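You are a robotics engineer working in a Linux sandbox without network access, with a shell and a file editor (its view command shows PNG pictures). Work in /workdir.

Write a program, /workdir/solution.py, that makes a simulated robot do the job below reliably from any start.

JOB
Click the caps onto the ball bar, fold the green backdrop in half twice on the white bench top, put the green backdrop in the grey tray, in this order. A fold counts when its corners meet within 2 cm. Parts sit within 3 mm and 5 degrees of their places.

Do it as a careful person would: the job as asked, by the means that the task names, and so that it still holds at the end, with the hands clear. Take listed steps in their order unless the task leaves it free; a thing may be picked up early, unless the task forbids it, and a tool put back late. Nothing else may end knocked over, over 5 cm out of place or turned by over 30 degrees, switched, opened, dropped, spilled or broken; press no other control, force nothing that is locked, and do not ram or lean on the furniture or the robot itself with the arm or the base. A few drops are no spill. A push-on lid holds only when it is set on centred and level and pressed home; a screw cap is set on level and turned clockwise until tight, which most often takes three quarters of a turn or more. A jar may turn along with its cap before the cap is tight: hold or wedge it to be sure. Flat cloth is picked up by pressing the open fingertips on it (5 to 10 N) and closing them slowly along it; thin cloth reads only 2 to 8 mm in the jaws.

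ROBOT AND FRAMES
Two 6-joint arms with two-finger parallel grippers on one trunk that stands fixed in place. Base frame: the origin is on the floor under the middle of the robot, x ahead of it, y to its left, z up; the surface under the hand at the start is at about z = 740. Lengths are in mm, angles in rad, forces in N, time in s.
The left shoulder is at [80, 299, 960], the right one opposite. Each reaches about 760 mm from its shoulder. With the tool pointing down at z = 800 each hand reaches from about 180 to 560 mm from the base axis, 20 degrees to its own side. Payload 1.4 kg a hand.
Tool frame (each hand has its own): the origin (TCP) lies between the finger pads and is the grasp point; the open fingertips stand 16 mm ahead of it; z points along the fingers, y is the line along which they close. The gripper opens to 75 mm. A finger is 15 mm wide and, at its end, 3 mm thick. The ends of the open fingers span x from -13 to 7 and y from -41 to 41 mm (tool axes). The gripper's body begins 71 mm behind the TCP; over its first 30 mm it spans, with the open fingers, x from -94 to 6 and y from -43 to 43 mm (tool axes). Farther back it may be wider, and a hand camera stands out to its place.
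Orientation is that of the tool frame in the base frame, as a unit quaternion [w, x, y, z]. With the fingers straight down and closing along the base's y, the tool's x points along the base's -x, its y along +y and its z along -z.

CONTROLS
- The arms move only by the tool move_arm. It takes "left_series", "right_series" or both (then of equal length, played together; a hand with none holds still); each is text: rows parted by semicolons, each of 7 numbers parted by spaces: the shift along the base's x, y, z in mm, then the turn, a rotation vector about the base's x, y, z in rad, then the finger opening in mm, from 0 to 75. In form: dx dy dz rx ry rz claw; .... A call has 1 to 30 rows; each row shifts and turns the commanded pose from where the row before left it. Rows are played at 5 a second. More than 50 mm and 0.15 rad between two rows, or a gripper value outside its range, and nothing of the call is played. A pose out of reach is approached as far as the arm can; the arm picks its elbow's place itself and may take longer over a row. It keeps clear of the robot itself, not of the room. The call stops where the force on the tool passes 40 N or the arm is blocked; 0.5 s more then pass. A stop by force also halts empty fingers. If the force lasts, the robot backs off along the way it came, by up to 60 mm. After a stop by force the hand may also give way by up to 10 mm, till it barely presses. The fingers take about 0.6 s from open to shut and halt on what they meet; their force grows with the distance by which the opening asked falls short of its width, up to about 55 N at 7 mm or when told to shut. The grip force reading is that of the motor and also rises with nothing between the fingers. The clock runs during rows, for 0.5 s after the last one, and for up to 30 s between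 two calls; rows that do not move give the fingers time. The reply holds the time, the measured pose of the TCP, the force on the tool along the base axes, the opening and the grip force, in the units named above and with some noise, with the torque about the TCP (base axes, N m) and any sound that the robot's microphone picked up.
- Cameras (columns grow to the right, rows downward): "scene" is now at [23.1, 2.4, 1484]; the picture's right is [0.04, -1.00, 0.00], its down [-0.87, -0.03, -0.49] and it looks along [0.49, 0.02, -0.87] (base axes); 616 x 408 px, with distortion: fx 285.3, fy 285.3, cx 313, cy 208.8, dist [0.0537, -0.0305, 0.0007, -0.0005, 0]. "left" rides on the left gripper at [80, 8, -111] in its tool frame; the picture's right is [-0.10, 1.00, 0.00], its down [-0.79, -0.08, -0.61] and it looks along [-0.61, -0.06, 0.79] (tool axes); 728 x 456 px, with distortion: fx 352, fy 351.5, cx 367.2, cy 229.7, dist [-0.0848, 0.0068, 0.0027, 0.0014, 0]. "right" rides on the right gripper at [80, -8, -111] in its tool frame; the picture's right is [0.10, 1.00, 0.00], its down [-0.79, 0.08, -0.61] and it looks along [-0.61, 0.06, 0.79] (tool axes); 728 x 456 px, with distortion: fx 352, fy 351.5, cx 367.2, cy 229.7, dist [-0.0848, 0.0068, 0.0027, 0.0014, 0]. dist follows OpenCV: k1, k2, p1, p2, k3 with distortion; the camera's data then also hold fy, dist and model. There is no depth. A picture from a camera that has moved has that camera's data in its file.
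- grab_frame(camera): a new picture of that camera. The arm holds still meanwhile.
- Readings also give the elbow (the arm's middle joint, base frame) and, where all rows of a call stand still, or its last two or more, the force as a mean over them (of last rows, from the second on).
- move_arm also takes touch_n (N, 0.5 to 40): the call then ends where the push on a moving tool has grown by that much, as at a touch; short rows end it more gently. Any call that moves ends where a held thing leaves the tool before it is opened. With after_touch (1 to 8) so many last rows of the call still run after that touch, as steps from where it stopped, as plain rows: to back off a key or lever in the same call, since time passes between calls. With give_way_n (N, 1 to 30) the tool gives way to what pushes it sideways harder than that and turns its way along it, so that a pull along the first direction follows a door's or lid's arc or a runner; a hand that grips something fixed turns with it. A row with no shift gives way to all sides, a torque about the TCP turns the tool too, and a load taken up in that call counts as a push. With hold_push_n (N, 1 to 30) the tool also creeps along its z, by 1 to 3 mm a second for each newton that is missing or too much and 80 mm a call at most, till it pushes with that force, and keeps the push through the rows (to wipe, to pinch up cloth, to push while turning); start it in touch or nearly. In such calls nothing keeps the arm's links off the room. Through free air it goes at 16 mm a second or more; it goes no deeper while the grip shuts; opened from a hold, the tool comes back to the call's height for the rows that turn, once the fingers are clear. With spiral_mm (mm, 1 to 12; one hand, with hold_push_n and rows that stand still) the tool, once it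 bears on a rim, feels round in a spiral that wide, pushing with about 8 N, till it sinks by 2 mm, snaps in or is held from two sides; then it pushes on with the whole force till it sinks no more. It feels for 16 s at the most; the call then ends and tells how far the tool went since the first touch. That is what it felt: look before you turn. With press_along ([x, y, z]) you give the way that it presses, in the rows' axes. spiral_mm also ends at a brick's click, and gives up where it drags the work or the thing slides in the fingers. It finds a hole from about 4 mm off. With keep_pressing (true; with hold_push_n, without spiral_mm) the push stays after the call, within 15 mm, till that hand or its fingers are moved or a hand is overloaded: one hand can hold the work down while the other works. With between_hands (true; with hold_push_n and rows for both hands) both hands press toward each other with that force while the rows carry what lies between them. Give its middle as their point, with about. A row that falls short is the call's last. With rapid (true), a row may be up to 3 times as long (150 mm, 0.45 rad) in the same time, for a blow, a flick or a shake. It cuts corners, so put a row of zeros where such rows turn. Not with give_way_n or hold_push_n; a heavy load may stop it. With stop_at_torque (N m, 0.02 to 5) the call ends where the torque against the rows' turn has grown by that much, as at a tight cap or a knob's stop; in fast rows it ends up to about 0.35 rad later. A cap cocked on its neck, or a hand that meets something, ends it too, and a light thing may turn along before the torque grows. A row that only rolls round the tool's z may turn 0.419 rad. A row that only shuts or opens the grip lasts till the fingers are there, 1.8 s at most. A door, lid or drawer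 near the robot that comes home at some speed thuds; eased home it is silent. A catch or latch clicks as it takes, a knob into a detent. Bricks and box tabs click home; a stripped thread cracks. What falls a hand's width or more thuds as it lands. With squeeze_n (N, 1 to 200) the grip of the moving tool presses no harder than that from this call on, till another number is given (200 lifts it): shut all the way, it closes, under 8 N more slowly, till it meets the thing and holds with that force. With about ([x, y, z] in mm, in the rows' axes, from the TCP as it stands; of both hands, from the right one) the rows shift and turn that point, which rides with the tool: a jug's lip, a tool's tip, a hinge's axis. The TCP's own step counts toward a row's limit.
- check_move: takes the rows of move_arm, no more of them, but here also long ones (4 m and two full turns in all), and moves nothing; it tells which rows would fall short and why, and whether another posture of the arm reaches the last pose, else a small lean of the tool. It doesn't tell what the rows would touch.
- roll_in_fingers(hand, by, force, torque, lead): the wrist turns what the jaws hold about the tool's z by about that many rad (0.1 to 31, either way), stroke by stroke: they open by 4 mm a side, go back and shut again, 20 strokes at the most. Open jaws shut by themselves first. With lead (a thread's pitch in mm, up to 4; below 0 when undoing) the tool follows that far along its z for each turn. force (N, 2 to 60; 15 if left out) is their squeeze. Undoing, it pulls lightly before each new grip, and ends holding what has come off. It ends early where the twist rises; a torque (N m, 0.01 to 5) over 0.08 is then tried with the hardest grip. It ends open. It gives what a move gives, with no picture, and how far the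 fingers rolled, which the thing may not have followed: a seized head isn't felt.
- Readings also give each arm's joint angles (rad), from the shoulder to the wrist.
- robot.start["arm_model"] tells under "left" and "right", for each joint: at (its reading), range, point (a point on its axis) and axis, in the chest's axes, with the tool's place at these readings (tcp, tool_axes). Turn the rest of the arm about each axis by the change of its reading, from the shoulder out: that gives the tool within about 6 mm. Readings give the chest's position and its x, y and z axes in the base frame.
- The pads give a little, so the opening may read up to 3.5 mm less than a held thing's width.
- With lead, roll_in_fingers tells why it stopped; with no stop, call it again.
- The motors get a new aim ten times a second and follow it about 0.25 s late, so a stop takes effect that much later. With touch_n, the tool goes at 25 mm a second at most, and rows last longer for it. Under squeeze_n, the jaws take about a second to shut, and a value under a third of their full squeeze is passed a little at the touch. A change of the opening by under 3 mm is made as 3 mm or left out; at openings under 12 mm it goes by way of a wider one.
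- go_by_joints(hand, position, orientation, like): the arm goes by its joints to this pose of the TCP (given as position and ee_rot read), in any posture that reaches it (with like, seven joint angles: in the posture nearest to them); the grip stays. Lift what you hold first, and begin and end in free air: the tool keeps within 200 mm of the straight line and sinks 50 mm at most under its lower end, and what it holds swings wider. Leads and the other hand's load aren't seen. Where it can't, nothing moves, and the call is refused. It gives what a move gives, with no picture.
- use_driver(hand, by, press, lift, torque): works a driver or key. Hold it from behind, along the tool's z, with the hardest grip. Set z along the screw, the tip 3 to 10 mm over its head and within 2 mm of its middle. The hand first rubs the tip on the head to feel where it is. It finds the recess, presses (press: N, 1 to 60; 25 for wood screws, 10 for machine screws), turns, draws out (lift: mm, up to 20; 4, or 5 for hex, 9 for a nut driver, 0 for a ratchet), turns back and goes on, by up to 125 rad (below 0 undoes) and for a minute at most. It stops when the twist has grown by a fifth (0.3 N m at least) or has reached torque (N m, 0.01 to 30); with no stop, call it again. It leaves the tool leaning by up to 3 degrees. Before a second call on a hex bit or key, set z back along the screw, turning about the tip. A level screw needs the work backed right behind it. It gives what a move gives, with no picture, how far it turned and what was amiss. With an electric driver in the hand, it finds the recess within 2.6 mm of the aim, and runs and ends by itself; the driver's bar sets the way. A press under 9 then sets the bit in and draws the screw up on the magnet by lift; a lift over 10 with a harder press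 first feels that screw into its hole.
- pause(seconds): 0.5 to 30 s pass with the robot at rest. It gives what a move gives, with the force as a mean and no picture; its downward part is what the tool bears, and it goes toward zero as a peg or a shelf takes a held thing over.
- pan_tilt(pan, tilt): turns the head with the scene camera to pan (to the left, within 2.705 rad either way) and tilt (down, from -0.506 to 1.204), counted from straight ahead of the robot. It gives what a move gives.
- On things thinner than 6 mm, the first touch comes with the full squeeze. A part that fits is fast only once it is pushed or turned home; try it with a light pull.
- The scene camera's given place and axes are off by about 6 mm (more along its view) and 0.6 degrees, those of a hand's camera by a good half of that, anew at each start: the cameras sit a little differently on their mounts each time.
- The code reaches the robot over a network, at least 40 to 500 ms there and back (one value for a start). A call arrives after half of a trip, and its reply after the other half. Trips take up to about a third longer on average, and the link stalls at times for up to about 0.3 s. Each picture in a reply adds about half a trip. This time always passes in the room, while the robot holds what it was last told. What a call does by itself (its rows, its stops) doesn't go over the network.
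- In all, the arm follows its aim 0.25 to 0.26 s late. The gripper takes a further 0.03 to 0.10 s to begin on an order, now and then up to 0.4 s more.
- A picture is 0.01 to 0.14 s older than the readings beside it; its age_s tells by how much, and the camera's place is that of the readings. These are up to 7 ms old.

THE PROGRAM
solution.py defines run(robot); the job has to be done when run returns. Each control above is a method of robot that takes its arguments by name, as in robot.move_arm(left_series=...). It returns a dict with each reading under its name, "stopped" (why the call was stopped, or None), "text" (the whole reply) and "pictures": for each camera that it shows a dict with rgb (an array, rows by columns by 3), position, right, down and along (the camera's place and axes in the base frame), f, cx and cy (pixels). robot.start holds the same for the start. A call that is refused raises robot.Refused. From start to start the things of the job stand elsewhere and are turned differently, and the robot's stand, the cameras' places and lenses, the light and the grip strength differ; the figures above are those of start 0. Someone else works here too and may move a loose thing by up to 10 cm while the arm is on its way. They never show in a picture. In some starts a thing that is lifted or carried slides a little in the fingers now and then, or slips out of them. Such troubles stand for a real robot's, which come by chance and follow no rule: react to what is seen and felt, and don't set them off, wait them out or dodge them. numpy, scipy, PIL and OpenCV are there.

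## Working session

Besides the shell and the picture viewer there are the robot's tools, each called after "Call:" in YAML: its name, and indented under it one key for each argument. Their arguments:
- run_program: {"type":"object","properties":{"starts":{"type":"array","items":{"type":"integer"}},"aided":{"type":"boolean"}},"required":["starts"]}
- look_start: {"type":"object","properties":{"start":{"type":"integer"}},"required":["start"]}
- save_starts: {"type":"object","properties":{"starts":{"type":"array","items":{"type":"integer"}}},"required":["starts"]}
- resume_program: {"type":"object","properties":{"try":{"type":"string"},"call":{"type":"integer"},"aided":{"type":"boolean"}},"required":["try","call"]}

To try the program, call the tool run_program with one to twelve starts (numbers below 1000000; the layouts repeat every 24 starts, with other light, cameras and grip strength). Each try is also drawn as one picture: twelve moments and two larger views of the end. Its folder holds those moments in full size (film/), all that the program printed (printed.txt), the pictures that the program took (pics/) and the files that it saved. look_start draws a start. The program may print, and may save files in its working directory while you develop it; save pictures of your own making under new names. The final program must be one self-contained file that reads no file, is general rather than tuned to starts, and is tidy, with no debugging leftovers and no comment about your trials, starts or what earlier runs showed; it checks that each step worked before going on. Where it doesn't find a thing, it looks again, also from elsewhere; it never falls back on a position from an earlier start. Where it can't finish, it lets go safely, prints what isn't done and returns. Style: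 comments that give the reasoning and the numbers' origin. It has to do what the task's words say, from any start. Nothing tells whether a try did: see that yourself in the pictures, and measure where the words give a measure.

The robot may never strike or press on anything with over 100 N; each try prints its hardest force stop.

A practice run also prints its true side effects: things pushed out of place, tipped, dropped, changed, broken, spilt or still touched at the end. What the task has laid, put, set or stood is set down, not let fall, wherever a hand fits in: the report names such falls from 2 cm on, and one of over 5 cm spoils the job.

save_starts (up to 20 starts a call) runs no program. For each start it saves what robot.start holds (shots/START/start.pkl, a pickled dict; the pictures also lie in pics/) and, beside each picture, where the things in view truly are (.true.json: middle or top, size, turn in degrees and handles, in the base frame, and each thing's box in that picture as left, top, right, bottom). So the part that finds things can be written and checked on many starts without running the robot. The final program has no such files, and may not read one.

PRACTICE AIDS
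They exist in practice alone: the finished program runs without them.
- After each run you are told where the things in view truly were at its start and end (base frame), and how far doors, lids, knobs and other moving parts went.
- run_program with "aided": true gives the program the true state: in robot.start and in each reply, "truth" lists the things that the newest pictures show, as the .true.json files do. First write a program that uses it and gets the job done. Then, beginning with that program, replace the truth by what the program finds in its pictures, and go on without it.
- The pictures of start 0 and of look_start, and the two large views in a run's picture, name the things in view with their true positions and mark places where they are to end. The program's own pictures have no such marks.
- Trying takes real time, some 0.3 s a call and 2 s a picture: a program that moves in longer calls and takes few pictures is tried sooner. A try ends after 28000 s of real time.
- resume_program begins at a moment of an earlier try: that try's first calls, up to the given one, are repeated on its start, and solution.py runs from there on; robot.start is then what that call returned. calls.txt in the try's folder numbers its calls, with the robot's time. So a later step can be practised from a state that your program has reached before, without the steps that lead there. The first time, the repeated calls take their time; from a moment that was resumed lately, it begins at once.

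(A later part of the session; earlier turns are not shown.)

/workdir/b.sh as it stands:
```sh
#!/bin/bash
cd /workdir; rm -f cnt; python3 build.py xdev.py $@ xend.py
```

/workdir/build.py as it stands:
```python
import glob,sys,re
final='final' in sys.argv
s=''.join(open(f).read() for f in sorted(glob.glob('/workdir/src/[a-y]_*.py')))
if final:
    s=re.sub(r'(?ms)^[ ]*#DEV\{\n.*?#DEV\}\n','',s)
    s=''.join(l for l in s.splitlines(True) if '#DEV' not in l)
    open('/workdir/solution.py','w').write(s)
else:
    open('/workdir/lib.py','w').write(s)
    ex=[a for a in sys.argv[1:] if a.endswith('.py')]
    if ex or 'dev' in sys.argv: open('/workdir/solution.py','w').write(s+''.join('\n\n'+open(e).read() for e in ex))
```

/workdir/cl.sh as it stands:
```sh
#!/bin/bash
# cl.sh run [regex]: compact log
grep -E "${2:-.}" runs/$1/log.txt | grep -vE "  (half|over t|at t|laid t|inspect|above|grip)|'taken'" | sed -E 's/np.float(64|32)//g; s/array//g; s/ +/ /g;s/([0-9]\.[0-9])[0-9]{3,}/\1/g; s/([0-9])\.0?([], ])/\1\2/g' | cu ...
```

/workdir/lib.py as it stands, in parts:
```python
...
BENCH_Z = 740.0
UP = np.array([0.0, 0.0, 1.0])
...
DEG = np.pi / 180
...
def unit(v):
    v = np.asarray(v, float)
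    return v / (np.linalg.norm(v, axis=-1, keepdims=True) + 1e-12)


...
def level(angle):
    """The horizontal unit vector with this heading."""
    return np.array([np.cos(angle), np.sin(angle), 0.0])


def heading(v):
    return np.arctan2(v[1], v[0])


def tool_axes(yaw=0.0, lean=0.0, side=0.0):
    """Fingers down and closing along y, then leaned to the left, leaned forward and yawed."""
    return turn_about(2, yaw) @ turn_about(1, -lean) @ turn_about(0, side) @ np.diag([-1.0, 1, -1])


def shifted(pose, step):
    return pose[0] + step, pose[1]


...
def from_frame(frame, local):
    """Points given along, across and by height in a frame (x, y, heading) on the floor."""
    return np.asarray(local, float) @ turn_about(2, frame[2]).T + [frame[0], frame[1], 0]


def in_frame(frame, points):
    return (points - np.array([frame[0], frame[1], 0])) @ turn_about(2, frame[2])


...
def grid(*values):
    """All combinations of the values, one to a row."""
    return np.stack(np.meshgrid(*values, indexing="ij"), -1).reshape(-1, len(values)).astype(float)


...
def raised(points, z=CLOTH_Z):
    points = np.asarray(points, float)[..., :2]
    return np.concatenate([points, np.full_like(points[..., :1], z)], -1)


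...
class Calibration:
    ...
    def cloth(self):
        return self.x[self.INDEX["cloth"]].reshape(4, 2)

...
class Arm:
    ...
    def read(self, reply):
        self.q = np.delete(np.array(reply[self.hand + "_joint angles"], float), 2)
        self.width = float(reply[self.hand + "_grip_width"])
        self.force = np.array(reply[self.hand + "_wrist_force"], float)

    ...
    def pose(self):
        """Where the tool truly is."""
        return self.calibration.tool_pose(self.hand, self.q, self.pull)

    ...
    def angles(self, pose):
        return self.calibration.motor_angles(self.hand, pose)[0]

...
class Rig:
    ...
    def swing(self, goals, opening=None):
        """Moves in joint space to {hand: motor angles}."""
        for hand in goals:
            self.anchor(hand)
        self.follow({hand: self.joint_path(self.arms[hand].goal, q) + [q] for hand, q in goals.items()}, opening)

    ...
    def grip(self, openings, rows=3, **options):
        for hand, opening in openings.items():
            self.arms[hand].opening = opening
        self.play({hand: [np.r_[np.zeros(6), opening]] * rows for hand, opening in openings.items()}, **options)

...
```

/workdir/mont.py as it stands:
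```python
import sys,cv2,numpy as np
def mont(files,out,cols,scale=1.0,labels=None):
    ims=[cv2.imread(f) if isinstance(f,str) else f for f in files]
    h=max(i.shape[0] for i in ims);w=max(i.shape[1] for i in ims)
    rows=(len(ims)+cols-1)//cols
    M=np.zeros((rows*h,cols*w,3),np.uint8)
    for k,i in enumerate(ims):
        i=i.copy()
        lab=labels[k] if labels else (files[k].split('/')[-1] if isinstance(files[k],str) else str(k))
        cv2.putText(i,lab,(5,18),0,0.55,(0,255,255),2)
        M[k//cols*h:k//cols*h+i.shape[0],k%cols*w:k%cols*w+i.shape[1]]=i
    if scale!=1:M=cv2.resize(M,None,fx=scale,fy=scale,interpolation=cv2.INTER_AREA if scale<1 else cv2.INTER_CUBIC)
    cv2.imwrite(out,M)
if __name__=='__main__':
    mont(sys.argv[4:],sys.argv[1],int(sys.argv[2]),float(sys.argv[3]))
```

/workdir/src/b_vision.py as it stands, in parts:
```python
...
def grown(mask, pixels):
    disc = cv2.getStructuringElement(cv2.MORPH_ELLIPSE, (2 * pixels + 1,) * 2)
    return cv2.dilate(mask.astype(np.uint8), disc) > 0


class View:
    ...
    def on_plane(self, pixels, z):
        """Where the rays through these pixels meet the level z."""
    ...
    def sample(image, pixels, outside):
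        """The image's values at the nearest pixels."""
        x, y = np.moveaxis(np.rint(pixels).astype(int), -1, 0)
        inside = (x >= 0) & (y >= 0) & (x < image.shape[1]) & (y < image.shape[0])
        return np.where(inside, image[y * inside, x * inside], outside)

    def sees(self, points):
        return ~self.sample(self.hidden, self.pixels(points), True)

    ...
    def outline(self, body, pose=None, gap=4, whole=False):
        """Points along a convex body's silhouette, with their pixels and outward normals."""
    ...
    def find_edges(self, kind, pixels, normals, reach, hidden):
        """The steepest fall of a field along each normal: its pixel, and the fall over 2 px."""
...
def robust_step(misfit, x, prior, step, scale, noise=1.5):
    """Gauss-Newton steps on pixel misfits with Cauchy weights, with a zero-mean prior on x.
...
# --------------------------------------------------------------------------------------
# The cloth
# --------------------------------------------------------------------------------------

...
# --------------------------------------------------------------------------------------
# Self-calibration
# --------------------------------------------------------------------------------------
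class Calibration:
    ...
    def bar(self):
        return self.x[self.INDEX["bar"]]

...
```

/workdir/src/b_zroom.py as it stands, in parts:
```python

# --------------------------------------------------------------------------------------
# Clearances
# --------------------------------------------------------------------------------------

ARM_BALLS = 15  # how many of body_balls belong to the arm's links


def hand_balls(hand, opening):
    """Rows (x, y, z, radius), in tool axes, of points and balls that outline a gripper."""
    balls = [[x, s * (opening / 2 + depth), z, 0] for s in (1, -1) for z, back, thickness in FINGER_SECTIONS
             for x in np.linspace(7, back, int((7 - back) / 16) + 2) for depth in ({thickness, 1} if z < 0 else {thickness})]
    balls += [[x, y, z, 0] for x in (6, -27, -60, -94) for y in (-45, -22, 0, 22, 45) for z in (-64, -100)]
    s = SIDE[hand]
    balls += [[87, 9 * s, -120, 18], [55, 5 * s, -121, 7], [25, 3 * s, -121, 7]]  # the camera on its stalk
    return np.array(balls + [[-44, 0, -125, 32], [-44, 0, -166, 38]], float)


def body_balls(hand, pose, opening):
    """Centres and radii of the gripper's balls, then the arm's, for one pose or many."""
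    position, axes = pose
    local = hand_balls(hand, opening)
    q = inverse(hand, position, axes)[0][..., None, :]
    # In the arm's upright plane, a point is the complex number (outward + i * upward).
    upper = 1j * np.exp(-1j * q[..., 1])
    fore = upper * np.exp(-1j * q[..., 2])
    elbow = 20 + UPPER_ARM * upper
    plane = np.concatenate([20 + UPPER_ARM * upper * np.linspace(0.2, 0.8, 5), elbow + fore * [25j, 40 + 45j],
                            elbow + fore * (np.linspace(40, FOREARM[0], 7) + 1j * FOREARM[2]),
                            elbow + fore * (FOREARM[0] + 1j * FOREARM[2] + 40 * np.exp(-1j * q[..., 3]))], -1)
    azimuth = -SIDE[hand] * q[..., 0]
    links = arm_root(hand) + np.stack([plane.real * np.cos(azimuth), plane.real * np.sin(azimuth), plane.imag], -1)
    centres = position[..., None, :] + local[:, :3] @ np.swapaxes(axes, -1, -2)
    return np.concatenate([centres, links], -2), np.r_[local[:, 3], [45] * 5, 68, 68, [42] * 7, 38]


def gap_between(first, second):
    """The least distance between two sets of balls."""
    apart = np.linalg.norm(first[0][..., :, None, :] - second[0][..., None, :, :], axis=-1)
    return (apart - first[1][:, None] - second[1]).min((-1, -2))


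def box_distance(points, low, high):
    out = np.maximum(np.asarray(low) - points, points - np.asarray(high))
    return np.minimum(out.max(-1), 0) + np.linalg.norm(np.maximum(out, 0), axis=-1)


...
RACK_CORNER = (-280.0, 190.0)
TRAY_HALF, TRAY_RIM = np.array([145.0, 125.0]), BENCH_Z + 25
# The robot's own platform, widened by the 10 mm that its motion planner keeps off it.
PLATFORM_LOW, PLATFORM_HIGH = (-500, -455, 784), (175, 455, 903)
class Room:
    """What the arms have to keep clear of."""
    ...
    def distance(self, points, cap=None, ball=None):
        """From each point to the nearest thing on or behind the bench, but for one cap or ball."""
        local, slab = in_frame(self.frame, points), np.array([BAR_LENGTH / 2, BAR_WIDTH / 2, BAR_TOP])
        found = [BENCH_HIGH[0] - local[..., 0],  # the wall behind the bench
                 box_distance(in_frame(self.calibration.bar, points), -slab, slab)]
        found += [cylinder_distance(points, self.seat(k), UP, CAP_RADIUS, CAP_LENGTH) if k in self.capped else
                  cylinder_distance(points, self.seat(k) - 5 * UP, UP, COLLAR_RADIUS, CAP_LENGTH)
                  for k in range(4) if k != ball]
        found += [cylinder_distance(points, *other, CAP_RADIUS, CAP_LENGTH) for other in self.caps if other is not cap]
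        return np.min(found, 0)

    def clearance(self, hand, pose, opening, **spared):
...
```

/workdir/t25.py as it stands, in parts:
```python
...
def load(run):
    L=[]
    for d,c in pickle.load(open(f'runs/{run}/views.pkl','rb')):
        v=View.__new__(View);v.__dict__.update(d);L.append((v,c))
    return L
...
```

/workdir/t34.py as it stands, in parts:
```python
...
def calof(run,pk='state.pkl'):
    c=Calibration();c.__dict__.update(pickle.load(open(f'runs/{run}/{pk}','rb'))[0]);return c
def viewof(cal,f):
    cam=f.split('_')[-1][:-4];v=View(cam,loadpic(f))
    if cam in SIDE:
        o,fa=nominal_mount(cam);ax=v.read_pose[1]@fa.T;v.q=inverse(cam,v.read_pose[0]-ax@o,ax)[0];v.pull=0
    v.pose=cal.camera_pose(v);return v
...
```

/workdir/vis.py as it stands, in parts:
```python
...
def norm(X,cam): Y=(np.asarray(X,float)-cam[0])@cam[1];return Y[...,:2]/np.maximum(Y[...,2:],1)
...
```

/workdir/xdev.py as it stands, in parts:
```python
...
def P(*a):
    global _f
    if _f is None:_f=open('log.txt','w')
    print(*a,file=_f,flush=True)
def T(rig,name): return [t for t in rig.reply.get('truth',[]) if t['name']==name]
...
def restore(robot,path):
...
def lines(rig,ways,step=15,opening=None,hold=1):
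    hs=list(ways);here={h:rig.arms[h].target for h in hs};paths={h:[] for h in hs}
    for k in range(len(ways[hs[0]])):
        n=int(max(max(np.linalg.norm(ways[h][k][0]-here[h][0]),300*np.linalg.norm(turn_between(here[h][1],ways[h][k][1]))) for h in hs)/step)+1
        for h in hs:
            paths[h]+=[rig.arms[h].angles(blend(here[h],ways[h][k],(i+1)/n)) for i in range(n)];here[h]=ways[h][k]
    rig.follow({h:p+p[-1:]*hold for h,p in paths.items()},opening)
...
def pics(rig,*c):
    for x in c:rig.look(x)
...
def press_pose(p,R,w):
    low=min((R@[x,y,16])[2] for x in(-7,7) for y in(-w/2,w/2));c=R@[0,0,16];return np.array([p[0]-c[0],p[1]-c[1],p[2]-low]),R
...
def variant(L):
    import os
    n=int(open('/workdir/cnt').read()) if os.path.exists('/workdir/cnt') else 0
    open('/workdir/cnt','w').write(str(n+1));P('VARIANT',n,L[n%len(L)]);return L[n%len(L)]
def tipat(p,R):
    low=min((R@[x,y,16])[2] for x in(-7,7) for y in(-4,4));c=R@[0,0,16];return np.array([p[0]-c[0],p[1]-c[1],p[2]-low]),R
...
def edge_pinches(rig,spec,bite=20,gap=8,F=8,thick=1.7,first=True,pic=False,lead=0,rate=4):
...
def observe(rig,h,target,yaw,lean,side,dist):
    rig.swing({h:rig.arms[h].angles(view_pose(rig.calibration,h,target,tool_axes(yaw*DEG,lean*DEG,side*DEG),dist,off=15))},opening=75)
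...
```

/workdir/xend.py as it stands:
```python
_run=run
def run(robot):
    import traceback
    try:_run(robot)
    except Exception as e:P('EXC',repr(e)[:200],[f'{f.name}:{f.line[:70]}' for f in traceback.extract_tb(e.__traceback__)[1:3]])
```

Call:
resume_program:
  try: "122_start0"
  call: 105
  aided: true

```text
start 0: the program ran to its end; ended at 208 s after 22 calls; force stops 0; side effects: none; picture: runs/125_start0/film.png
truly, at the start (base frame, mm): sphere cap middle [653.0, 451.0, 759.0], turned -31.0 degrees; sphere cap middle [361.0, 394.0, 759.0], turned 169.0 degrees; sphere cap middle [281.0, 362.0, 759.0], turned -144.0 degrees; sphere cap middle [476.0, 379.0, 759.0], turned 149.0 degrees; green backdrop middle [440.0, 44.0, 741.0], its own corners [[278.0, 225.0, 741.0], [296.0, -154.0, 741.0], [604.0, -137.0, 741.0], [582.0, 241.0, 742.0]], 98% lying open; white bench top top [498.0, -295.0, 740.0], turned -90.0 degrees; tray top [412.0, -342.0, 744.0], turned -90.0 degrees; ball bar middle [383.0, 290.0, 771.0], turned -90.0 degrees; grey tray middle [412.0, -342.0, 752.0], turned -90.0 degrees
truly, at the end (base frame, mm): sphere cap middle [653.0, 451.0, 759.0], turned -31.0 degrees; sphere cap middle [361.0, 394.0, 759.0], turned 169.0 degrees; sphere cap middle [281.0, 362.0, 759.0], turned -144.0 degrees; sphere cap middle [476.0, 379.0, 759.0], turned 149.0 degrees; green backdrop middle [418.0, -323.0, 748.0], its own corners [[494.0, -227.0, 745.0], [491.0, -250.0, 756.0], [484.0, -224.0, 750.0], [493.0, -230.0, 747.0]], 26% lying open; white bench top top [498.0, -295.0, 740.0], turned -90.0 degrees; tray top [412.0, -342.0, 744.0], turned -90.0 degrees; grey tray middle [412.0, -342.0, 752.0], turned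 -90.0 degrees; hexagon post middle [351.0, -546.0, 776.0], turned -90.0 degrees; hexagon post middle [409.0, -546.0, 776.0], turned -90.0 degrees; hexagon post middle [467.0, -546.0, 776.0], turned -90.0 degrees; ball bar middle [383.0, 290.0, 771.0], turned -90.0 degrees; hexagon post middle [525.0, -546.0, 776.0], turned -90.0 degrees; post holder middle [438.0, -575.0, 747.0], turned -90.0 degrees; hexagon post middle [351.0, -604.0, 776.0], turned -90.0 degrees; hexagon post middle [409.0, -604.0, 776.0], turned -90.0 degrees
```

```bash
cd /workdir && ./cl.sh 124_start0; ./cl.sh 125_start0; python3 mont.py v/a.png 4 0.5 $(for r in 124 125; do ls runs/${r}_start0/pics/*right.png | sort -t/ -k4 -n | tail -6 | sed -n '2p;3p;4p;6p'; done)
```

```text
VARIANT 1 (45, 5, 45, 0)
begin [574 53 741] [[-3, -5, 11], [-3, 8, 4], [-1, -2, 2]] max 14 top 762.0
press right [-1.06 0.98 2.95] tilt -0.1 14.4
shut right inner moved -7.3 w 4.8 13.2
a [571 41 741] [[-4, -6, 11], [-3, 7, 5], [-1, -3, 2]] max 14 top 787.0
b [500 -86 741] [[-3, -6, 11], [-4, 7, 5], [-1, -3, 2]] max 14 top 810.0
c [ 487 -178 741] [[-2, -8, 25], [-4, -3, 7], [0, -8, 10]] max 26 top 809.0
d [ 482 -223 745] [[-3, -15, 11], [-6, -3, 6], [0, -10, 2]] max 18 top 779.0
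up [ 481 -221 745] [[-2, -15, 11], [-6, -3, 5], [1, -11, 2]] max 18 top 769.0
end [ 481 -221 745] [[-2, -15, 11], [-6, -3, 5], [1, -11, 2]] max 18 top 769.0
VARIANT 2 (20, 5, 60, 15)
begin [574 53 741] [[-3, -5, 11], [-3, 8, 4], [-1, -2, 2]] max 14 top 762.0
press right [0.4 2.17 2.95] tilt 0.1 14.9
shut right inner moved -10.4 w 7.5 23.5
a [570 40 741] [[-7, -21, 11], [-9, 6, 5], [-1, -3, 2]] max 27 top 777.0
b [527 -80 741] [[-8, -22, 11], [-9, 6, 5], [-1, -3, 2]] max 28 top 807.0
c [ 504 -165 741] [[-4, -18, 16], [-9, 5, 3], [-1, -2, 3]] max 26 top 807.0
d [ 494 -227 745] [[-3, -23, 11], [-10, 3, 5], [-1, -3, 2]] max 27 top 775.0
up [ 494 -227 745] [[-3, -23, 11], [-10, 3, 5], [-1, -3, 2]] max 27 top 773.0
end [ 494 -227 745] [[-3, -23, 11], [-10, 3, 5], [-1, -3, 2]] max 27 top 773.0
```

View /workdir/v/a.png

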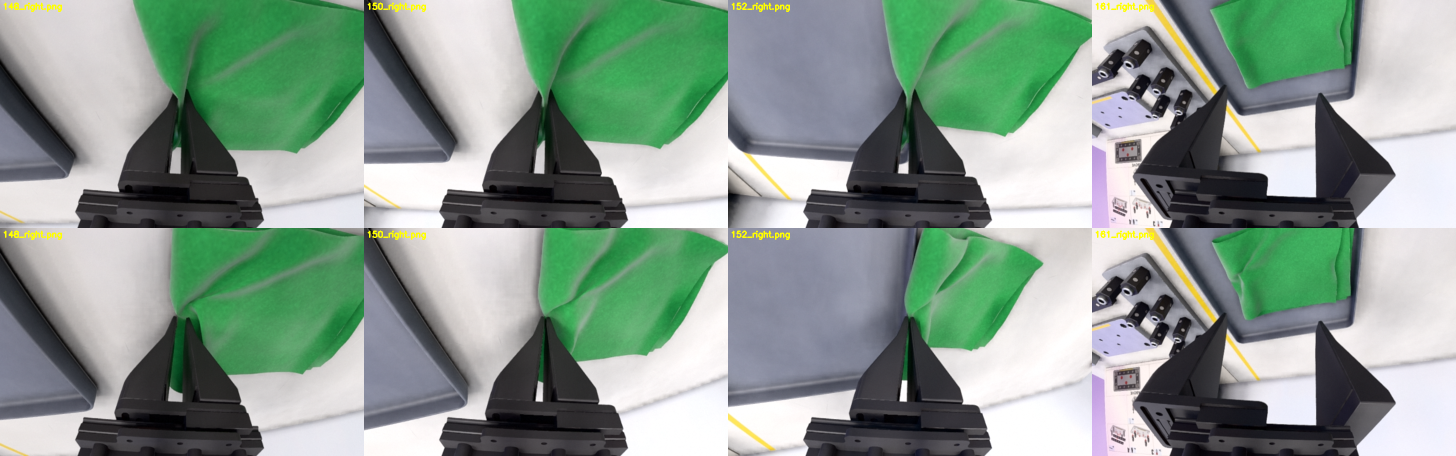

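```bash
cd /workdir && cat > x67.py <<'E'
def corners(rig,tag):
    C=cloth(rig);t=T(rig,'green backdrop')[0]
    P(tag,C[0].astype(int),[(C[k]-C[0]).astype(int).tolist() for k in(1,2,3)],'max',int(np.linalg.norm(C[:,None]-C,axis=-1).max()),'top',t['top_z'])
def run(robot):
    bite,fl,W=variant([(34,5,[(440,-170,30),(420,-235,32),(414,-280,14),(412,-350,12),(412,-422,10)]),
       (34,5,[(435,-180,90),(418,-250,110),(412,-330,100),(412,-390,40),(412,-422,10)]),
       (34,5,[(440,-140,120),(440,-130,225),(412,-225,225),(412,-240,185),(412,-330,95),(412,-422,10)])])
    rig=restore(robot,'/workdir/runs/122_start0/state.pkl');cal=rig.calibration;r=rig.arms['right'];h='right'
    yaw=-10*DEG;u=level(yaw);v=np.cross(UP,u)
    C=cloth(rig);D=raised((C[0]+C[3])/2);corners(rig,'begin')
    A=raised(C[0]*0+np.array([574,53,0])-77*u-192*v);R=tool_axes(yaw,fl*DEG)
    rig.swing({h:r.angles(shifted(press_pose(A+10*v,R,bite+10),50*UP))},opening=bite+10)
    g=edge_pinches(rig,{h:(A,v,R)},bite,gap=12,F=9,first=False,lead=1,thick=3.5)[h];t0=raised(g[0]+16*g[1][:,2])
    tray=np.array([412,-342,741.])
    def at(p,z,yw,s=0):return tipat(raised(p,741+z),tool_axes(yw*DEG,fl*DEG,s*DEG))
    def go(*W,step=15):lines(rig,{h:list(W)},step=step)
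    go(shifted(g,12*UP));corners(rig,'a');P(r.width)
    for k,(x,y,z) in enumerate(W):
        go(at((x,y),z,-5 if k==0 else 0));corners(rig,(x,y,z))
        if k in(1,2):pics(rig,h)
    rig.grip({h:26},rows=1);p=r.target
    go(shifted(p,10*UP),shifted(p,100*UP))
    observe(rig,h,tray,-20,15,0,300);pics(rig,h);corners(rig,'end')
E
./b.sh x67.py
```

```text
(no output)
```

Call:
resume_program:
  try: "122_start0"
  call: 105
  aided: true

```text
start 0: the program ran to its end; ended at 208 s after 18 calls; force stops 0; side effects: tc post holder was pushed out of place; picture: runs/126_start0/film.png
truly, at the start (base frame, mm): sphere cap middle [653.0, 451.0, 759.0], turned -31.0 degrees; sphere cap middle [361.0, 394.0, 759.0], turned 169.0 degrees; sphere cap middle [281.0, 362.0, 759.0], turned -144.0 degrees; sphere cap middle [476.0, 379.0, 759.0], turned 149.0 degrees; green backdrop middle [440.0, 44.0, 741.0], its own corners [[278.0, 225.0, 741.0], [296.0, -154.0, 741.0], [604.0, -137.0, 741.0], [582.0, 241.0, 742.0]], 98% lying open; white bench top top [498.0, -295.0, 740.0], turned -90.0 degrees; tray top [412.0, -342.0, 744.0], turned -90.0 degrees; ball bar middle [383.0, 290.0, 771.0], turned -90.0 degrees; grey tray middle [412.0, -342.0, 752.0], turned -90.0 degrees
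truly, at the end (base frame, mm): sphere cap middle [653.0, 451.0, 759.0], turned -31.0 degrees; sphere cap middle [361.0, 394.0, 759.0], turned 169.0 degrees; sphere cap middle [281.0, 362.0, 759.0], turned -144.0 degrees; sphere cap middle [476.0, 379.0, 759.0], turned 149.0 degrees; green backdrop middle [420.0, -284.0, 750.0], its own corners [[500.0, -197.0, 741.0], [499.0, -213.0, 752.0], [495.0, -195.0, 746.0], [499.0, -200.0, 743.0]], 24% lying open; white bench top top [498.0, -295.0, 740.0], turned -90.0 degrees; tray top [406.0, -468.0, 744.0], turned -90.0 degrees; grey tray middle [406.0, -468.0, 752.0], turned -90.0 degrees; ball bar middle [383.0, 290.0, 771.0], turned -90.0 degrees; hexagon post middle [353.0, -615.0, 776.0], turned -90.0 degrees; hexagon post middle [411.0, -614.0, 776.0], turned -90.0 degrees; hexagon post middle [469.0, -613.0, 776.0], turned -89.0 degrees; hexagon post middle [527.0, -613.0, 776.0], turned -89.0 degrees; post holder middle [440.0, -643.0, 747.0], turned -90.0 degrees; hexagon post middle [353.0, -672.0, 776.0], turned -90.0 degrees; hexagon post middle [411.0, -671.0, 776.0], turned -90.0 degrees
```

Call:
resume_program:
  try: "122_start0"
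  call: 105
  aided: true

```text
start 0: the program ran to its end; ended at 209 s after 18 calls; force stops 0; side effects: none; picture: runs/127_start0/film.png
truly, at the start (base frame, mm): sphere cap middle [653.0, 451.0, 759.0], turned -31.0 degrees; sphere cap middle [361.0, 394.0, 759.0], turned 169.0 degrees; sphere cap middle [281.0, 362.0, 759.0], turned -144.0 degrees; sphere cap middle [476.0, 379.0, 759.0], turned 149.0 degrees; green backdrop middle [440.0, 44.0, 741.0], its own corners [[278.0, 225.0, 741.0], [296.0, -154.0, 741.0], [604.0, -137.0, 741.0], [582.0, 241.0, 742.0]], 98% lying open; white bench top top [498.0, -295.0, 740.0], turned -90.0 degrees; tray top [412.0, -342.0, 744.0], turned -90.0 degrees; ball bar middle [383.0, 290.0, 771.0], turned -90.0 degrees; grey tray middle [412.0, -342.0, 752.0], turned -90.0 degrees
truly, at the end (base frame, mm): sphere cap middle [653.0, 451.0, 759.0], turned -31.0 degrees; sphere cap middle [361.0, 394.0, 759.0], turned 169.0 degrees; sphere cap middle [281.0, 362.0, 759.0], turned -144.0 degrees; sphere cap middle [476.0, 379.0, 759.0], turned 149.0 degrees; green backdrop middle [407.0, -330.0, 748.0], its own corners [[473.0, -232.0, 745.0], [473.0, -241.0, 756.0], [468.0, -227.0, 750.0], [472.0, -235.0, 747.0]], 26% lying open; white bench top top [498.0, -295.0, 740.0], turned -90.0 degrees; tray top [412.0, -342.0, 744.0], turned -90.0 degrees; grey tray middle [412.0, -342.0, 752.0], turned -90.0 degrees; hexagon post middle [351.0, -546.0, 776.0], turned -90.0 degrees; hexagon post middle [409.0, -546.0, 776.0], turned -90.0 degrees; hexagon post middle [467.0, -546.0, 776.0], turned -90.0 degrees; ball bar middle [383.0, 290.0, 771.0], turned -90.0 degrees; hexagon post middle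 [525.0, -546.0, 776.0], turned -90.0 degrees; post holder middle [438.0, -575.0, 747.0], turned -90.0 degrees; hexagon post middle [351.0, -604.0, 776.0], turned -90.0 degrees; hexagon post middle [409.0, -604.0, 776.0], turned -90.0 degrees
```

Call:
resume_program:
  try: "122_start0"
  call: 105
  aided: true

```text
start 0: the program ran to its end; ended at 212 s after 19 calls; force stops 0; side effects: none; picture: runs/128_start0/film.png
truly, at the start (base frame, mm): sphere cap middle [653.0, 451.0, 759.0], turned -31.0 degrees; sphere cap middle [361.0, 394.0, 759.0], turned 169.0 degrees; sphere cap middle [281.0, 362.0, 759.0], turned -144.0 degrees; sphere cap middle [476.0, 379.0, 759.0], turned 149.0 degrees; green backdrop middle [440.0, 44.0, 741.0], its own corners [[278.0, 225.0, 741.0], [296.0, -154.0, 741.0], [604.0, -137.0, 741.0], [582.0, 241.0, 742.0]], 98% lying open; white bench top top [498.0, -295.0, 740.0], turned -90.0 degrees; tray top [412.0, -342.0, 744.0], turned -90.0 degrees; ball bar middle [383.0, 290.0, 771.0], turned -90.0 degrees; grey tray middle [412.0, -342.0, 752.0], turned -90.0 degrees
truly, at the end (base frame, mm): sphere cap middle [653.0, 451.0, 759.0], turned -31.0 degrees; sphere cap middle [361.0, 394.0, 759.0], turned 169.0 degrees; sphere cap middle [281.0, 362.0, 759.0], turned -144.0 degrees; sphere cap middle [476.0, 379.0, 759.0], turned 149.0 degrees; green backdrop middle [397.0, -296.0, 758.0], its own corners [[462.0, -251.0, 758.0], [456.0, -255.0, 759.0], [408.0, -196.0, 741.0], [330.0, -196.0, 741.0]], 27% lying open; white bench top top [498.0, -295.0, 740.0], turned -90.0 degrees; tray top [412.0, -342.0, 744.0], turned -90.0 degrees; grey tray middle [412.0, -342.0, 752.0], turned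 -90.0 degrees; hexagon post middle [351.0, -546.0, 776.0], turned -90.0 degrees; hexagon post middle [409.0, -546.0, 776.0], turned -90.0 degrees; hexagon post middle [467.0, -546.0, 776.0], turned -90.0 degrees; ball bar middle [383.0, 290.0, 771.0], turned -90.0 degrees; post holder middle [438.0, -575.0, 747.0], turned -90.0 degrees; hexagon post middle [351.0, -604.0, 776.0], turned -90.0 degrees; hexagon post middle [409.0, -604.0, 776.0], turned -90.0 degrees; hexagon post middle [467.0, -604.0, 776.0], turned -90.0 degrees
```

```bash
cd /workdir && for r in 126 127 128; do ./cl.sh ${r}_start0; done; python3 mont.py v/a.png 3 0.5 $(for r in 126 127 128; do ls runs/${r}_start0/pics/*right.png | sort -t/ -k4 -n | tail -3; done)
```

```text
VARIANT 0 (34, 5, [(440, -170, 30), (420, -235, 32), (414, -280, 14), (412, -350, 12), (412, -422, 10)])
begin [574 53 741] [[-3, -5, 11], [-3, 8, 4], [-1, -2, 2]] max 14 top 762.0
press right [-1.01 -1.75 2.25] tilt -0.2 15.5
shut right inner moved -4.6 w 8.5 49.0
a [573 55 741] [[-3, -6, 11], [-3, 7, 5], [-1, -3, 2]] max 14 top 769.0
5.4
(440, -170, 30) [547 -22 741] [[-3, -7, 11], [-2, 7, 5], [-1, -3, 2]] max 15 top 790.0
(420, -235, 32) [517 -74 741] [[-3, -6, 11], [-4, 7, 5], [-2, -3, 2]] max 14 top 797.0
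(414, -280, 14) [508 -94 741] [[-3, -7, 11], [-4, 7, 5], [-1, -3, 2]] max 15 top 795.0
(412, -350, 12) [ 505 -147 741] [[-2, -7, 11], [-4, 7, 5], [-1, -3, 2]] max 15 top 796.0
(412, -422, 10) [ 503 -183 741] [[-3, -8, 11], [-4, 6, 5], [-1, -3, 2]] max 15 top 795.0
end [ 500 -197 741] [[-1, -16, 11], [-5, 2, 5], [-1, -3, 2]] max 19 top 775.0
VARIANT 1 (34, 5, [(435, -180, 90), (418, -250, 110), (412, -330, 100), (412, -390, 40), (412, -422, 10)])
begin [574 53 741] [[-3, -5, 11], [-3, 8, 4], [-1, -2, 2]] max 14 top 762.0
press right [-1.67 0.52 2.68] tilt -0.3 15.4
shut right inner moved -6.9 w 8.8 46.5
a [572 56 741] [[-3, -6, 11], [-3, 7, 5], [-1, -3, 2]] max 14 top 768.0
7.8
(435, -180, 90) [529 -64 741] [[-3, -6, 11], [-3, 7, 5], [-1, -3, 2]] max 14 top 845.0
(418, -250, 110) [ 498 -137 741] [[-3, -5, 11], [-5, 8, 5], [-1, -3, 2]] max 14 top 865.0
(412, -330, 100) [ 481 -185 741] [[0, -3, 15], [-3, 5, 1], [0, -1, 4]] max 16 top 854.0
(412, -390, 40) [ 476 -220 756] [[0, -6, 2], [-4, 1, 11], [-1, -2, 1]] max 12 top 795.0
(412, -422, 10) [ 473 -232 745] [[0, -9, 11], [-5, 5, 5], [-1, -3, 2]] max 16 top 768.0
end [ 473 -232 745] [[0, -9, 11], [-5, 5, 5], [-1, -3, 2]] max 16 top 764.0
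VARIANT 2 (34, 5, [(440, -140, 120), (440, -130, 225), (412, -225, 225), (412, -240, 185), (412, -330, 95), (412, -422, 10)])
begin [574 53 741] [[-3, -5, 11], [-3, 8, 4], [-1, -2, 2]] max 14 top 762.0
press right [-1.32 0.83 2.68] tilt -0.1 13.9
shut right inner moved -7 w 8.8 46.2
a [572 55 741] [[-3, -7, 11], [-3, 6, 5], [-1, -3, 2]] max 14 top 769.0
7.8
(440, -140, 120) [535 -56 741] [[-4, -8, 11], [-3, 7, 5], [-2, -2, 2]] max 16 top 871.0
(440, -130, 225) [ 500 -157 780] [[-6, 34, 14], [-22, 47, -39], [-71, 54, -39]] max 97 top 980.0
(412, -225, 225) [ 456 -232 775] [[-5, 4, 16], [-53, 66, -34], [-106, 74, -34]] max 133 top 979.0
(412, -240, 185) [ 453 -222 754] [[-4, -7, 4], [-50, 54, -11], [-105, 62, -13]] max 123 top 940.0
(412, -330, 95) [ 455 -231 761] [[-2, -1, 3], [-56, 62, -20], [-111, 65, -20]] max 130 top 854.0
(412, -422, 10) [ 463 -253 756] [[-6, -4, 2], [-55, 58, -15], [-133, 57, -15]] max 145 top 783.0
end [ 462 -251 758] [[-6, -4, 1], [-54, 55, -17], [-132, 55, -17]] max 144 top 785.0
```

View /workdir/v/a.png

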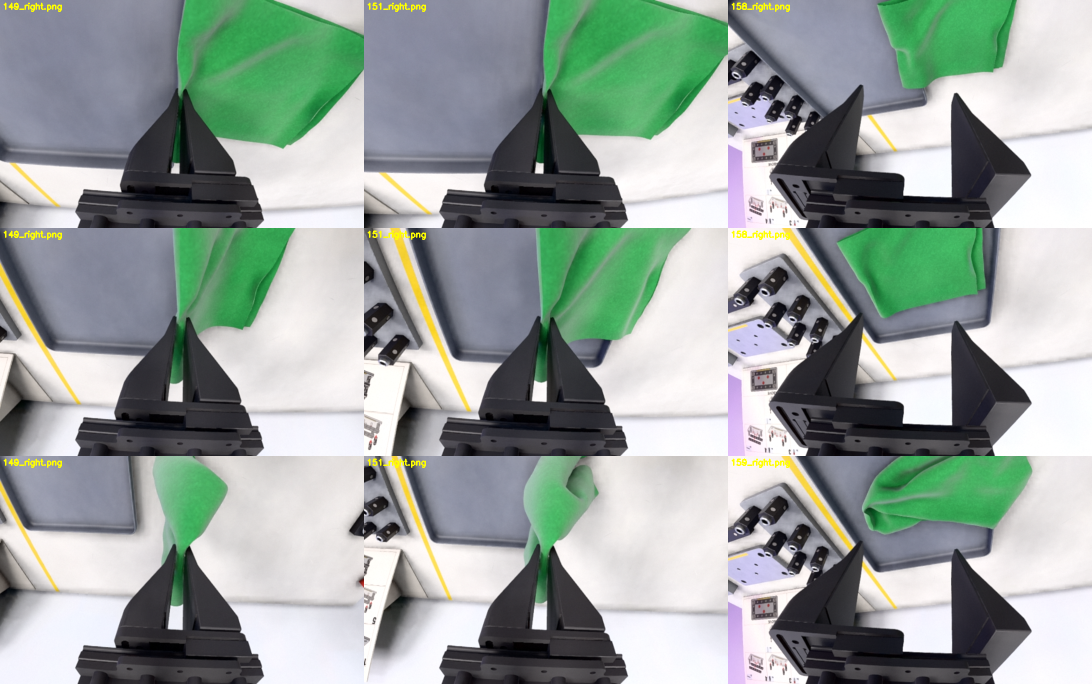

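```bash
cd /workdir
ls -d runs/08[0-2]*; python3 mont.py v/a.png 3 0.8 $(for r in runs/08[0-2]_*; do ls $r/pics/*scene.png | sort -t/ -k4 -n | tail -1; done | tail -6)
```

```text
runs/080_start11
runs/080_start13
runs/080_start4
runs/080_start8
runs/081_start11
runs/081_start13
runs/081_start15
runs/081_start8
runs/082_start15
runs/082_start8
```

View /workdir/v/a.png

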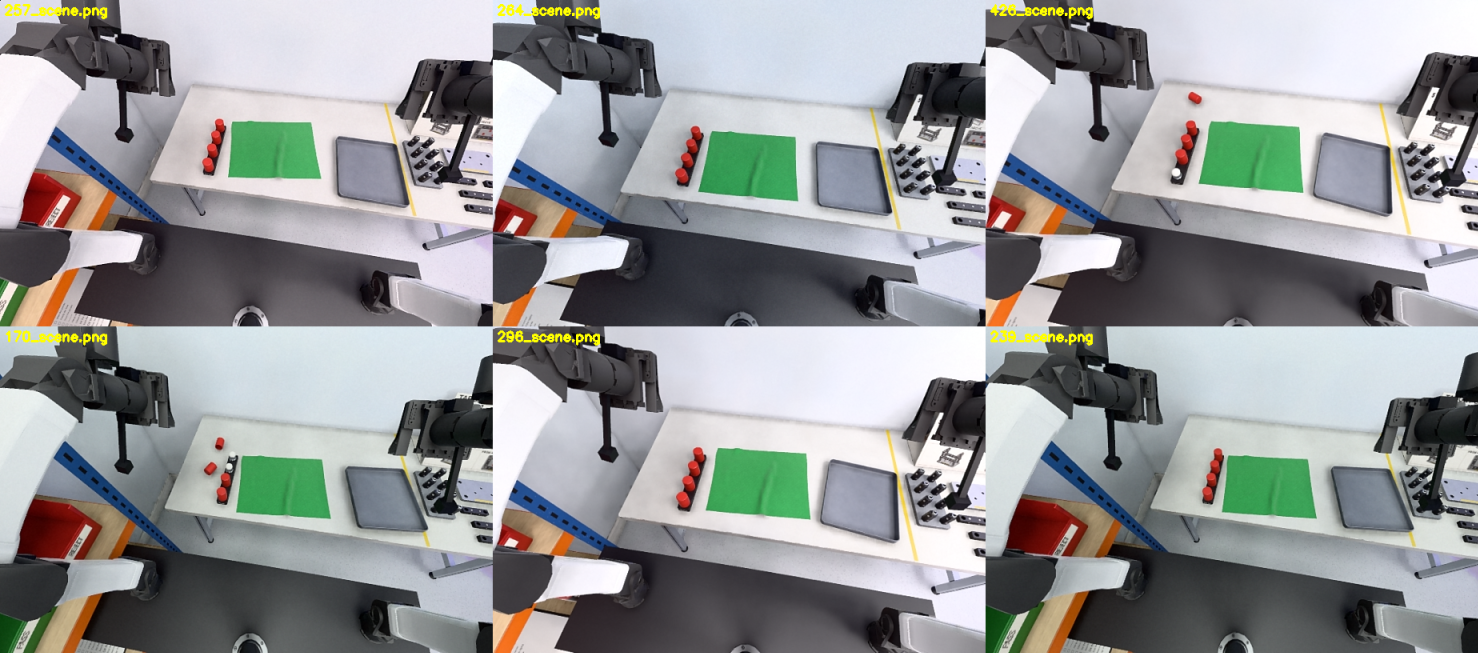

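```bash
cd /workdir && cp -r src src_bak_0545 && python3 - <<'E'
s=open('src/b_vision.py').read()
a=s.index('# The cloth\n'); a=s.rfind('# ----',0,a)
b=s.index('# Self-calibration'); b=s.rfind('# ----',0,b)
new='''# --------------------------------------------------------------------------------------
# The cloth and the tray. However it is folded, the cloth's outline is given by four
# corners: near left, near right, far right, far left. Side k runs from corner k to the next.
# --------------------------------------------------------------------------------------

CLOTH_Z = BENCH_Z + 1.0
NEAR, RIGHT, FAR, LEFT = range(4)
TRAY_HALF, TRAY_FLOOR, TRAY_RIM = np.array([145.0, 125.0]), BENCH_Z + 4, BENCH_Z + 25


def raised(points, z=CLOTH_Z):
    points = np.asarray(points, float)[..., :2]
    return np.concatenate([points, np.full_like(points[..., :1], z)], -1)


def rectangle(frame, depth, width):
    return from_frame(frame, [[x * depth / 2, y * width / 2, CLOTH_Z] for x, y in ((-1, 1), (-1, -1), (1, -1), (1, 1))])


def frame_of(corners):
    """The frame at an outline's middle that heads away from the robot."""
    across = corners[0] + corners[3] - corners[1] - corners[2]
    return np.r_[corners.mean(0)[:2], heading(across) - np.pi / 2]


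def size_of(corners):
    """An outline's depth (near to far) and width (left to right)."""
    sides = np.linalg.norm(corners - np.roll(corners, -1, 0), axis=1)
    return np.array([sides[RIGHT] + sides[LEFT], sides[NEAR] + sides[FAR]]) / 2


def find_cloth(view, on_bench, z=CLOTH_Z):
    """The smallest rectangle round the largest green patch on the bench, and the share of it that
    the patch fills. None unless all of the patch is in view."""
    patches = cv2.findContours((view.green & ~view.hidden).astype(np.uint8), cv2.RETR_EXTERNAL, cv2.CHAIN_APPROX_NONE)[0]
    blind = grown(np.pad(view.hidden[1:-1, 1:-1], 1, constant_values=True), 2)
    for pixels in sorted(patches, key=cv2.contourArea, reverse=True)[:4]:
        points = view.on_plane(pixels[:, 0], z)
        flat = points[:, :2].astype(np.float32)
        if on_bench(points.mean(0)) < 0 or cv2.contourArea(flat) < 70 ** 2:
            continue
        if view.sample(blind, pixels[:, 0], True).any():
            return None
        middle, size, angle = cv2.minAreaRect(flat)
        quarters = round(angle / 90)
        depth, width = size[::-1] if quarters % 2 else size
        return rectangle([*middle, (angle - 90 * quarters) * DEG], depth, width), cv2.contourArea(flat) / (depth * width)
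    return None


def fit_line(points, scale):
    """A robust line through 2D points: a point on it, its direction and the share that fits."""
    middle, along = np.median(points, 0), unit(np.median(points[len(points) // 2:], 0) - np.median(points[:len(points) // 2], 0))
    for width in (3 * scale, scale, scale):
        weight = 1 / (1 + ((points - middle) @ [-along[1], along[0]] / width) ** 2)
        middle = weight @ points / weight.sum()
        along = np.linalg.svd((points - middle) * np.sqrt(weight)[:, None], full_matrices=False)[2][0]
    return middle, along, np.mean(np.abs((points - middle) @ [-along[1], along[0]]) < scale)


def find_border(view, points, inward, reach):
    """Looks for the cloth's border within `reach` px of a row of points. Gives where it is, and which were found."""
    pixels = view.pixels(points)
    normals = unit(view.pixels(points + np.cross(inward, UP)) - pixels)[:, ::-1] * [1, -1]
    normals *= -np.sign(((view.pixels(points + inward) - pixels) * normals).sum(1))[:, None]
    found, strength = view.find_edges("green", pixels, normals, reach, view.hidden)
    good = (strength > 0.035) & view.sample(view.green, found - 3 * normals, False) \\
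        & (view.sample(view.field["white"], found + 3 * normals, 0) > 0.2)  # bench or tray, not an arm, beyond it
    return view.on_plane(found[good], points[0, 2])[:, :2], good


def crossing(first, second):
    """Where two 2D lines, each a point and a direction, meet."""
    return first[0] + first[1] * np.linalg.solve(np.c_[first[1], -second[1]], second[0] - first[0])[0]


def find_corner(view, corners, k, doubt, span=70.0):
    """Where corner k of the flat cloth shows, from the last `span` mm of its two sides; None if it does not."""
    corners = raised(corners)
    corner, ways = corners[k], [unit(corners[(k + d) % 4] - corners[k]) for d in (1, -1)]
    pixel_size = np.linalg.norm(corner - view.pose[0]) / view.focal[0]
    for reach in (np.clip(doubt / pixel_size, 3, 40), 3):
        lines = []
        for way, other in (ways, ways[::-1]):
            points = corner + np.linspace(max(6, 2.5 * pixel_size), span, 20)[:, None] * way
            found, good = find_border(view, points, unit(other - (other @ way) * way), reach)
            if good.sum() < 9 or not good[:8].any():
                return None
            middle, along, share = fit_line(found, 0.4 + 0.5 * pixel_size)
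            if (share < 0.7 and reach == 3) or abs(along @ way[:2]) < 0.95:
                return None
            lines.append((middle, along * np.sign(along @ way[:2])))
        corner, ways = raised(crossing(*lines)), [raised(along, 0) for _, along in lines]
    return corner


def fit_outline(view, corners, doubt, z=CLOTH_Z + 2):
    """Moves each side of an outline to the cloth's border within `doubt` mm of it.

    Gives the new corners and the set of the sides that were seen.
    """
    for reach in (doubt, 8):
        lines, seen = [], set()
        for k in range(4):
            start, end = raised(corners[[k, (k + 1) % 4]], z)
            way = unit(end - start)
            pixel_size = np.linalg.norm((start + end) / 2 - view.pose[0]) / view.focal[0]
            points = np.linspace(start + 8 * way, end - 8 * way, int(np.linalg.norm(end - start) / 4))
            found, good = find_border(view, points, np.cross(UP, way), max(reach / pixel_size, 3))
            lines.append((start[:2], way[:2]))
            if good.sum() >= 14:
                middle, along, share = fit_line(found, 2 + 0.5 * pixel_size)
                if share > 0.6 and abs(along @ way[:2]) > 0.94:
                    lines[k] = middle, along
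                    seen.add(k)
        corners = raised([crossing(lines[k - 1], lines[k]) for k in range(4)])
    return corners, seen


def lies_at(view, corners, margin=10):
    """Whether, as far as a view shows, there is cloth just inside each side of an outline and none just outside."""
    for k in range(4):
        start, end = corners[[k, (k + 1) % 4]]
        points, inward = np.linspace(start, end, 24)[2:-2], margin * np.cross(UP, unit(end - start))
        for sign in (1, -1):
            spots = points + sign * inward
            shown = view.sees(spots) & (view.sample(view.field["dark"], view.pixels(spots), 0) < -0.25)
            if np.sum(shown & (view.sample(view.green, view.pixels(spots), False) != (sign > 0))) > max(3, 0.4 * shown.sum()):
                return False
    return True


def tray_body(tray):
    """The tray's outer shape; its corners are rounded."""
    return from_frame(tray, np.vstack([grid((-a, a), (-b, b), (BENCH_Z, TRAY_RIM)) for a, b in TRAY_HALF - 7 * np.eye(2)]))


def find_tray(view, near):
    """The tray's pose (x, y, heading) within 160 mm of a point, as a dark outline on the bench; or None."""
    poses = grid(*(np.arange(-160, 161, 8) + c for c in near[:2]), np.arange(-24, 25, 6) * DEG)
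    ring = np.vstack([grid((-1, 1), np.linspace(-0.8, 0.8, 6)), grid(np.linspace(-0.8, 0.8, 6), (-1, 1))])
    c, s, shades = np.cos(poses[:, 2:]), np.sin(poses[:, 2:]), []
    for margin in (-9, 15):  # just inside the outline and just outside it
        x, y = (ring * (TRAY_HALF + margin)).T
        points = np.stack([poses[:, :1] + c * x - s * y, poses[:, 1:2] + s * x + c * y, 0 * c + 0 * x + TRAY_RIM - 10], -1)
        shades.append(view.sample(np.where(view.hidden, np.nan, view.field["white"] + 0.02), view.pixels(points), np.nan))
    tray = poses[np.nan_to_num(np.clip(1 - shades[0] / shades[1], -0.25, 0.25)).sum(1).argmax()]
    for reach in (6, 4, 2):
        points, pixels, normals = view.outline(tray_body(tray))
        found, strength = view.find_edges("dark", pixels, normals, reach, view.hidden)
        local, good = in_frame(tray, points), strength > 0.06

        def misfit(y):
            return ((view.pixels(from_frame(tray + y, local)) - found) * normals).sum(1)[good]

        step, _, r = robust_step(misfit, np.zeros(3), np.diag([0.01, 0.01, 100]), np.array([0.1, 0.1, 3e-4]), reach / 3)
        tray = tray + step
    view.tray_fit = np.sum(np.abs(r) < 1.5) / len(points), r  #DEV
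    return tray if np.sum(np.abs(r) < 1.5) > 0.6 * len(points) else None


'''
open('src/b_vision.py','w').write(s[:a]+new+s[b:])
s=open('src/b_zroom.py').read()
s=s.replace("TRAY_HALF, TRAY_RIM = np.array([145.0, 125.0]), BENCH_Z + 25\n","")
s=s.replace('''        return np.min(found, 0)
''','''        if self.tray is not None:
            local = in_frame(self.tray, points)
            found.append(np.maximum(box_distance(local, (*-TRAY_HALF, 0), (*TRAY_HALF, TRAY_RIM)),
                                    -box_distance(local, (*(4 - TRAY_HALF), 0), (*(TRAY_HALF - 4), 2000))))
        return np.min(found, 0)
''')
open('src/b_zroom.py','w').write(s)
E
python3 build.py; cat > t43.py <<'E'
from t34 import *
import time
ims=[]
for r in sorted(glob.glob('runs/08[0-2]_*')+['runs/079_start0']):
    r=r[5:];cal=calof(r,'cal.pkl');f=sorted(glob.glob(f'runs/{r}/pics/*scene.png'),key=lambda f:int(f.split('/')[-1].split('_')[0]))[-1]
    v=viewof(cal,f);room=Room(cal);room.frame=cal.bar.copy();t=time.time()
    tray=find_tray(v,from_frame(room.frame,[60,-630,0]));t1=time.time()-t
    C,fill=find_cloth(v,room.inside_bench);C2,seen=fit_outline(v,C,12)
    s=int(r.split('start')[1]);th={}
    for g in glob.glob(f'shots/{s}/pics/*.true.json'):
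        for t in json.load(open(g))['things']:th.setdefault(t['name'],t)
    TC=np.array(th['green backdrop']['own_corners'])
    print(r,tray is not None and tray/[1,1,DEG],round(v.tray_fit[0],2),np.round(np.median(v.tray_fit[1]),2),round(t1,2),th.get('grey tray',{}).get('centre'),size_of(C),round(fill,2),size_of(C2),seen,(C2-TC)[:,:2].ravel(),lies_at(v,C2),lies_at(v,C2+[15,0,0]),cal.bar/[1,1,DEG])
E
python3 t43.py
```

```text
079_start0 False 0.21 -0.01 0.1 [412.0, -342.0, 752.0] [252.4 309.2] 0.96 [248.8 305.4] {0, 1, 2, 3} [-238.6 -450.2 -241.  -373.4 -299.3 -378.6 -295.5 -449. ] True False [0. 0. 0.]
080_start11 False 0.25 0.03 0.08 None [256.5 317.5] 0.95 [254.  313.1] {0, 1, 2, 3} [-187.4 -575.3 -200.5 -508.5 -252.  -516.3 -239.6 -578.8] True False [0. 0. 0.]
080_start13 False 0.4 0.05 0.07 [487.0, -348.0, 752.0] [249.1 307.6] 0.94 [241.3 301.5] {0, 1, 2, 3} [-254.3 -544.9 -240.3 -469.5 -308.9 -454.5 -317.9 -536. ] True False [0. 0. 0.]
080_start4 False 0.09 0.18 0.07 None [250.5 305.8] 0.95 [245.6 301.3] {0, 1, 2, 3} [-244.5 -553.2 -248.9 -472.6 -310.2 -479.4 -303.9 -552.4] True False [0. 0. 0.]
080_start8 False 0.15 -0.04 0.07 None [267.5 311.2] 0.69 [246.1 309.4] {0, 1, 2} [-145.9 -604.  -132.3 -529.9 -174.7 -515.9 -227.5 -593.2] False False [0. 0. 0.]
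081_start11 False 0.25 0.1 0.07 None [258.3 316.1] 0.95 [254.9 312.6] {0, 1, 2, 3} [-191.4 -577.  -199.6 -508.  -252.7 -515.5 -240.8 -577.5] True False [0. 0. 0.]
081_start13 False 0.41 0.02 0.07 [487.0, -348.0, 752.0] [248.8 303.8] 0.95 [242.7 298.4] {0, 1, 2, 3} [-248.7 -559.  -249.8 -476.  -314.8 -477.5 -311.2 -555.5] True False [0. 0. 0.]
081_start15 False 0.44 -0.21 0.07 None [250.8 307.9] 0.96 [245.8 302.5] {0, 1, 2, 3} [-226.  -576.6 -234.2 -498.1 -295.3 -506.4 -285.3 -579.9] True False [0. 0. 0.]
081_start8 False 0.23 -0.01 0.07 None [273.6 334.3] 0.95 [265.4 327. ] {0, 1, 2, 3} [-129.2 -574.3 -136.9 -520.2 -177.9 -527.  -169.6 -574.9] True False [0. 0. 0.]
082_start15 [ 505.9 -337.8   -8.5] 0.91 0.49 0.1 None [310.7 380.9] 0.95 [303.7 374.9] {0, 1, 2, 3} [ 0.4 -3.3 -2.8  3.  -6.5 -0.5 -0.8 -1.7] True False [484.2 287.5  -0.3]
082_start8 [ 530.9 -461.8    4.9] 0.99 0.6 0.09 None [314.  385.1] 0.95 [305.9 376.6] {0, 1, 2, 3} [-2.6 -3.  -6.4  2.5 -6.9 -1.4 -2.8  0.9] True False [531.5 189.   -0.3]
```

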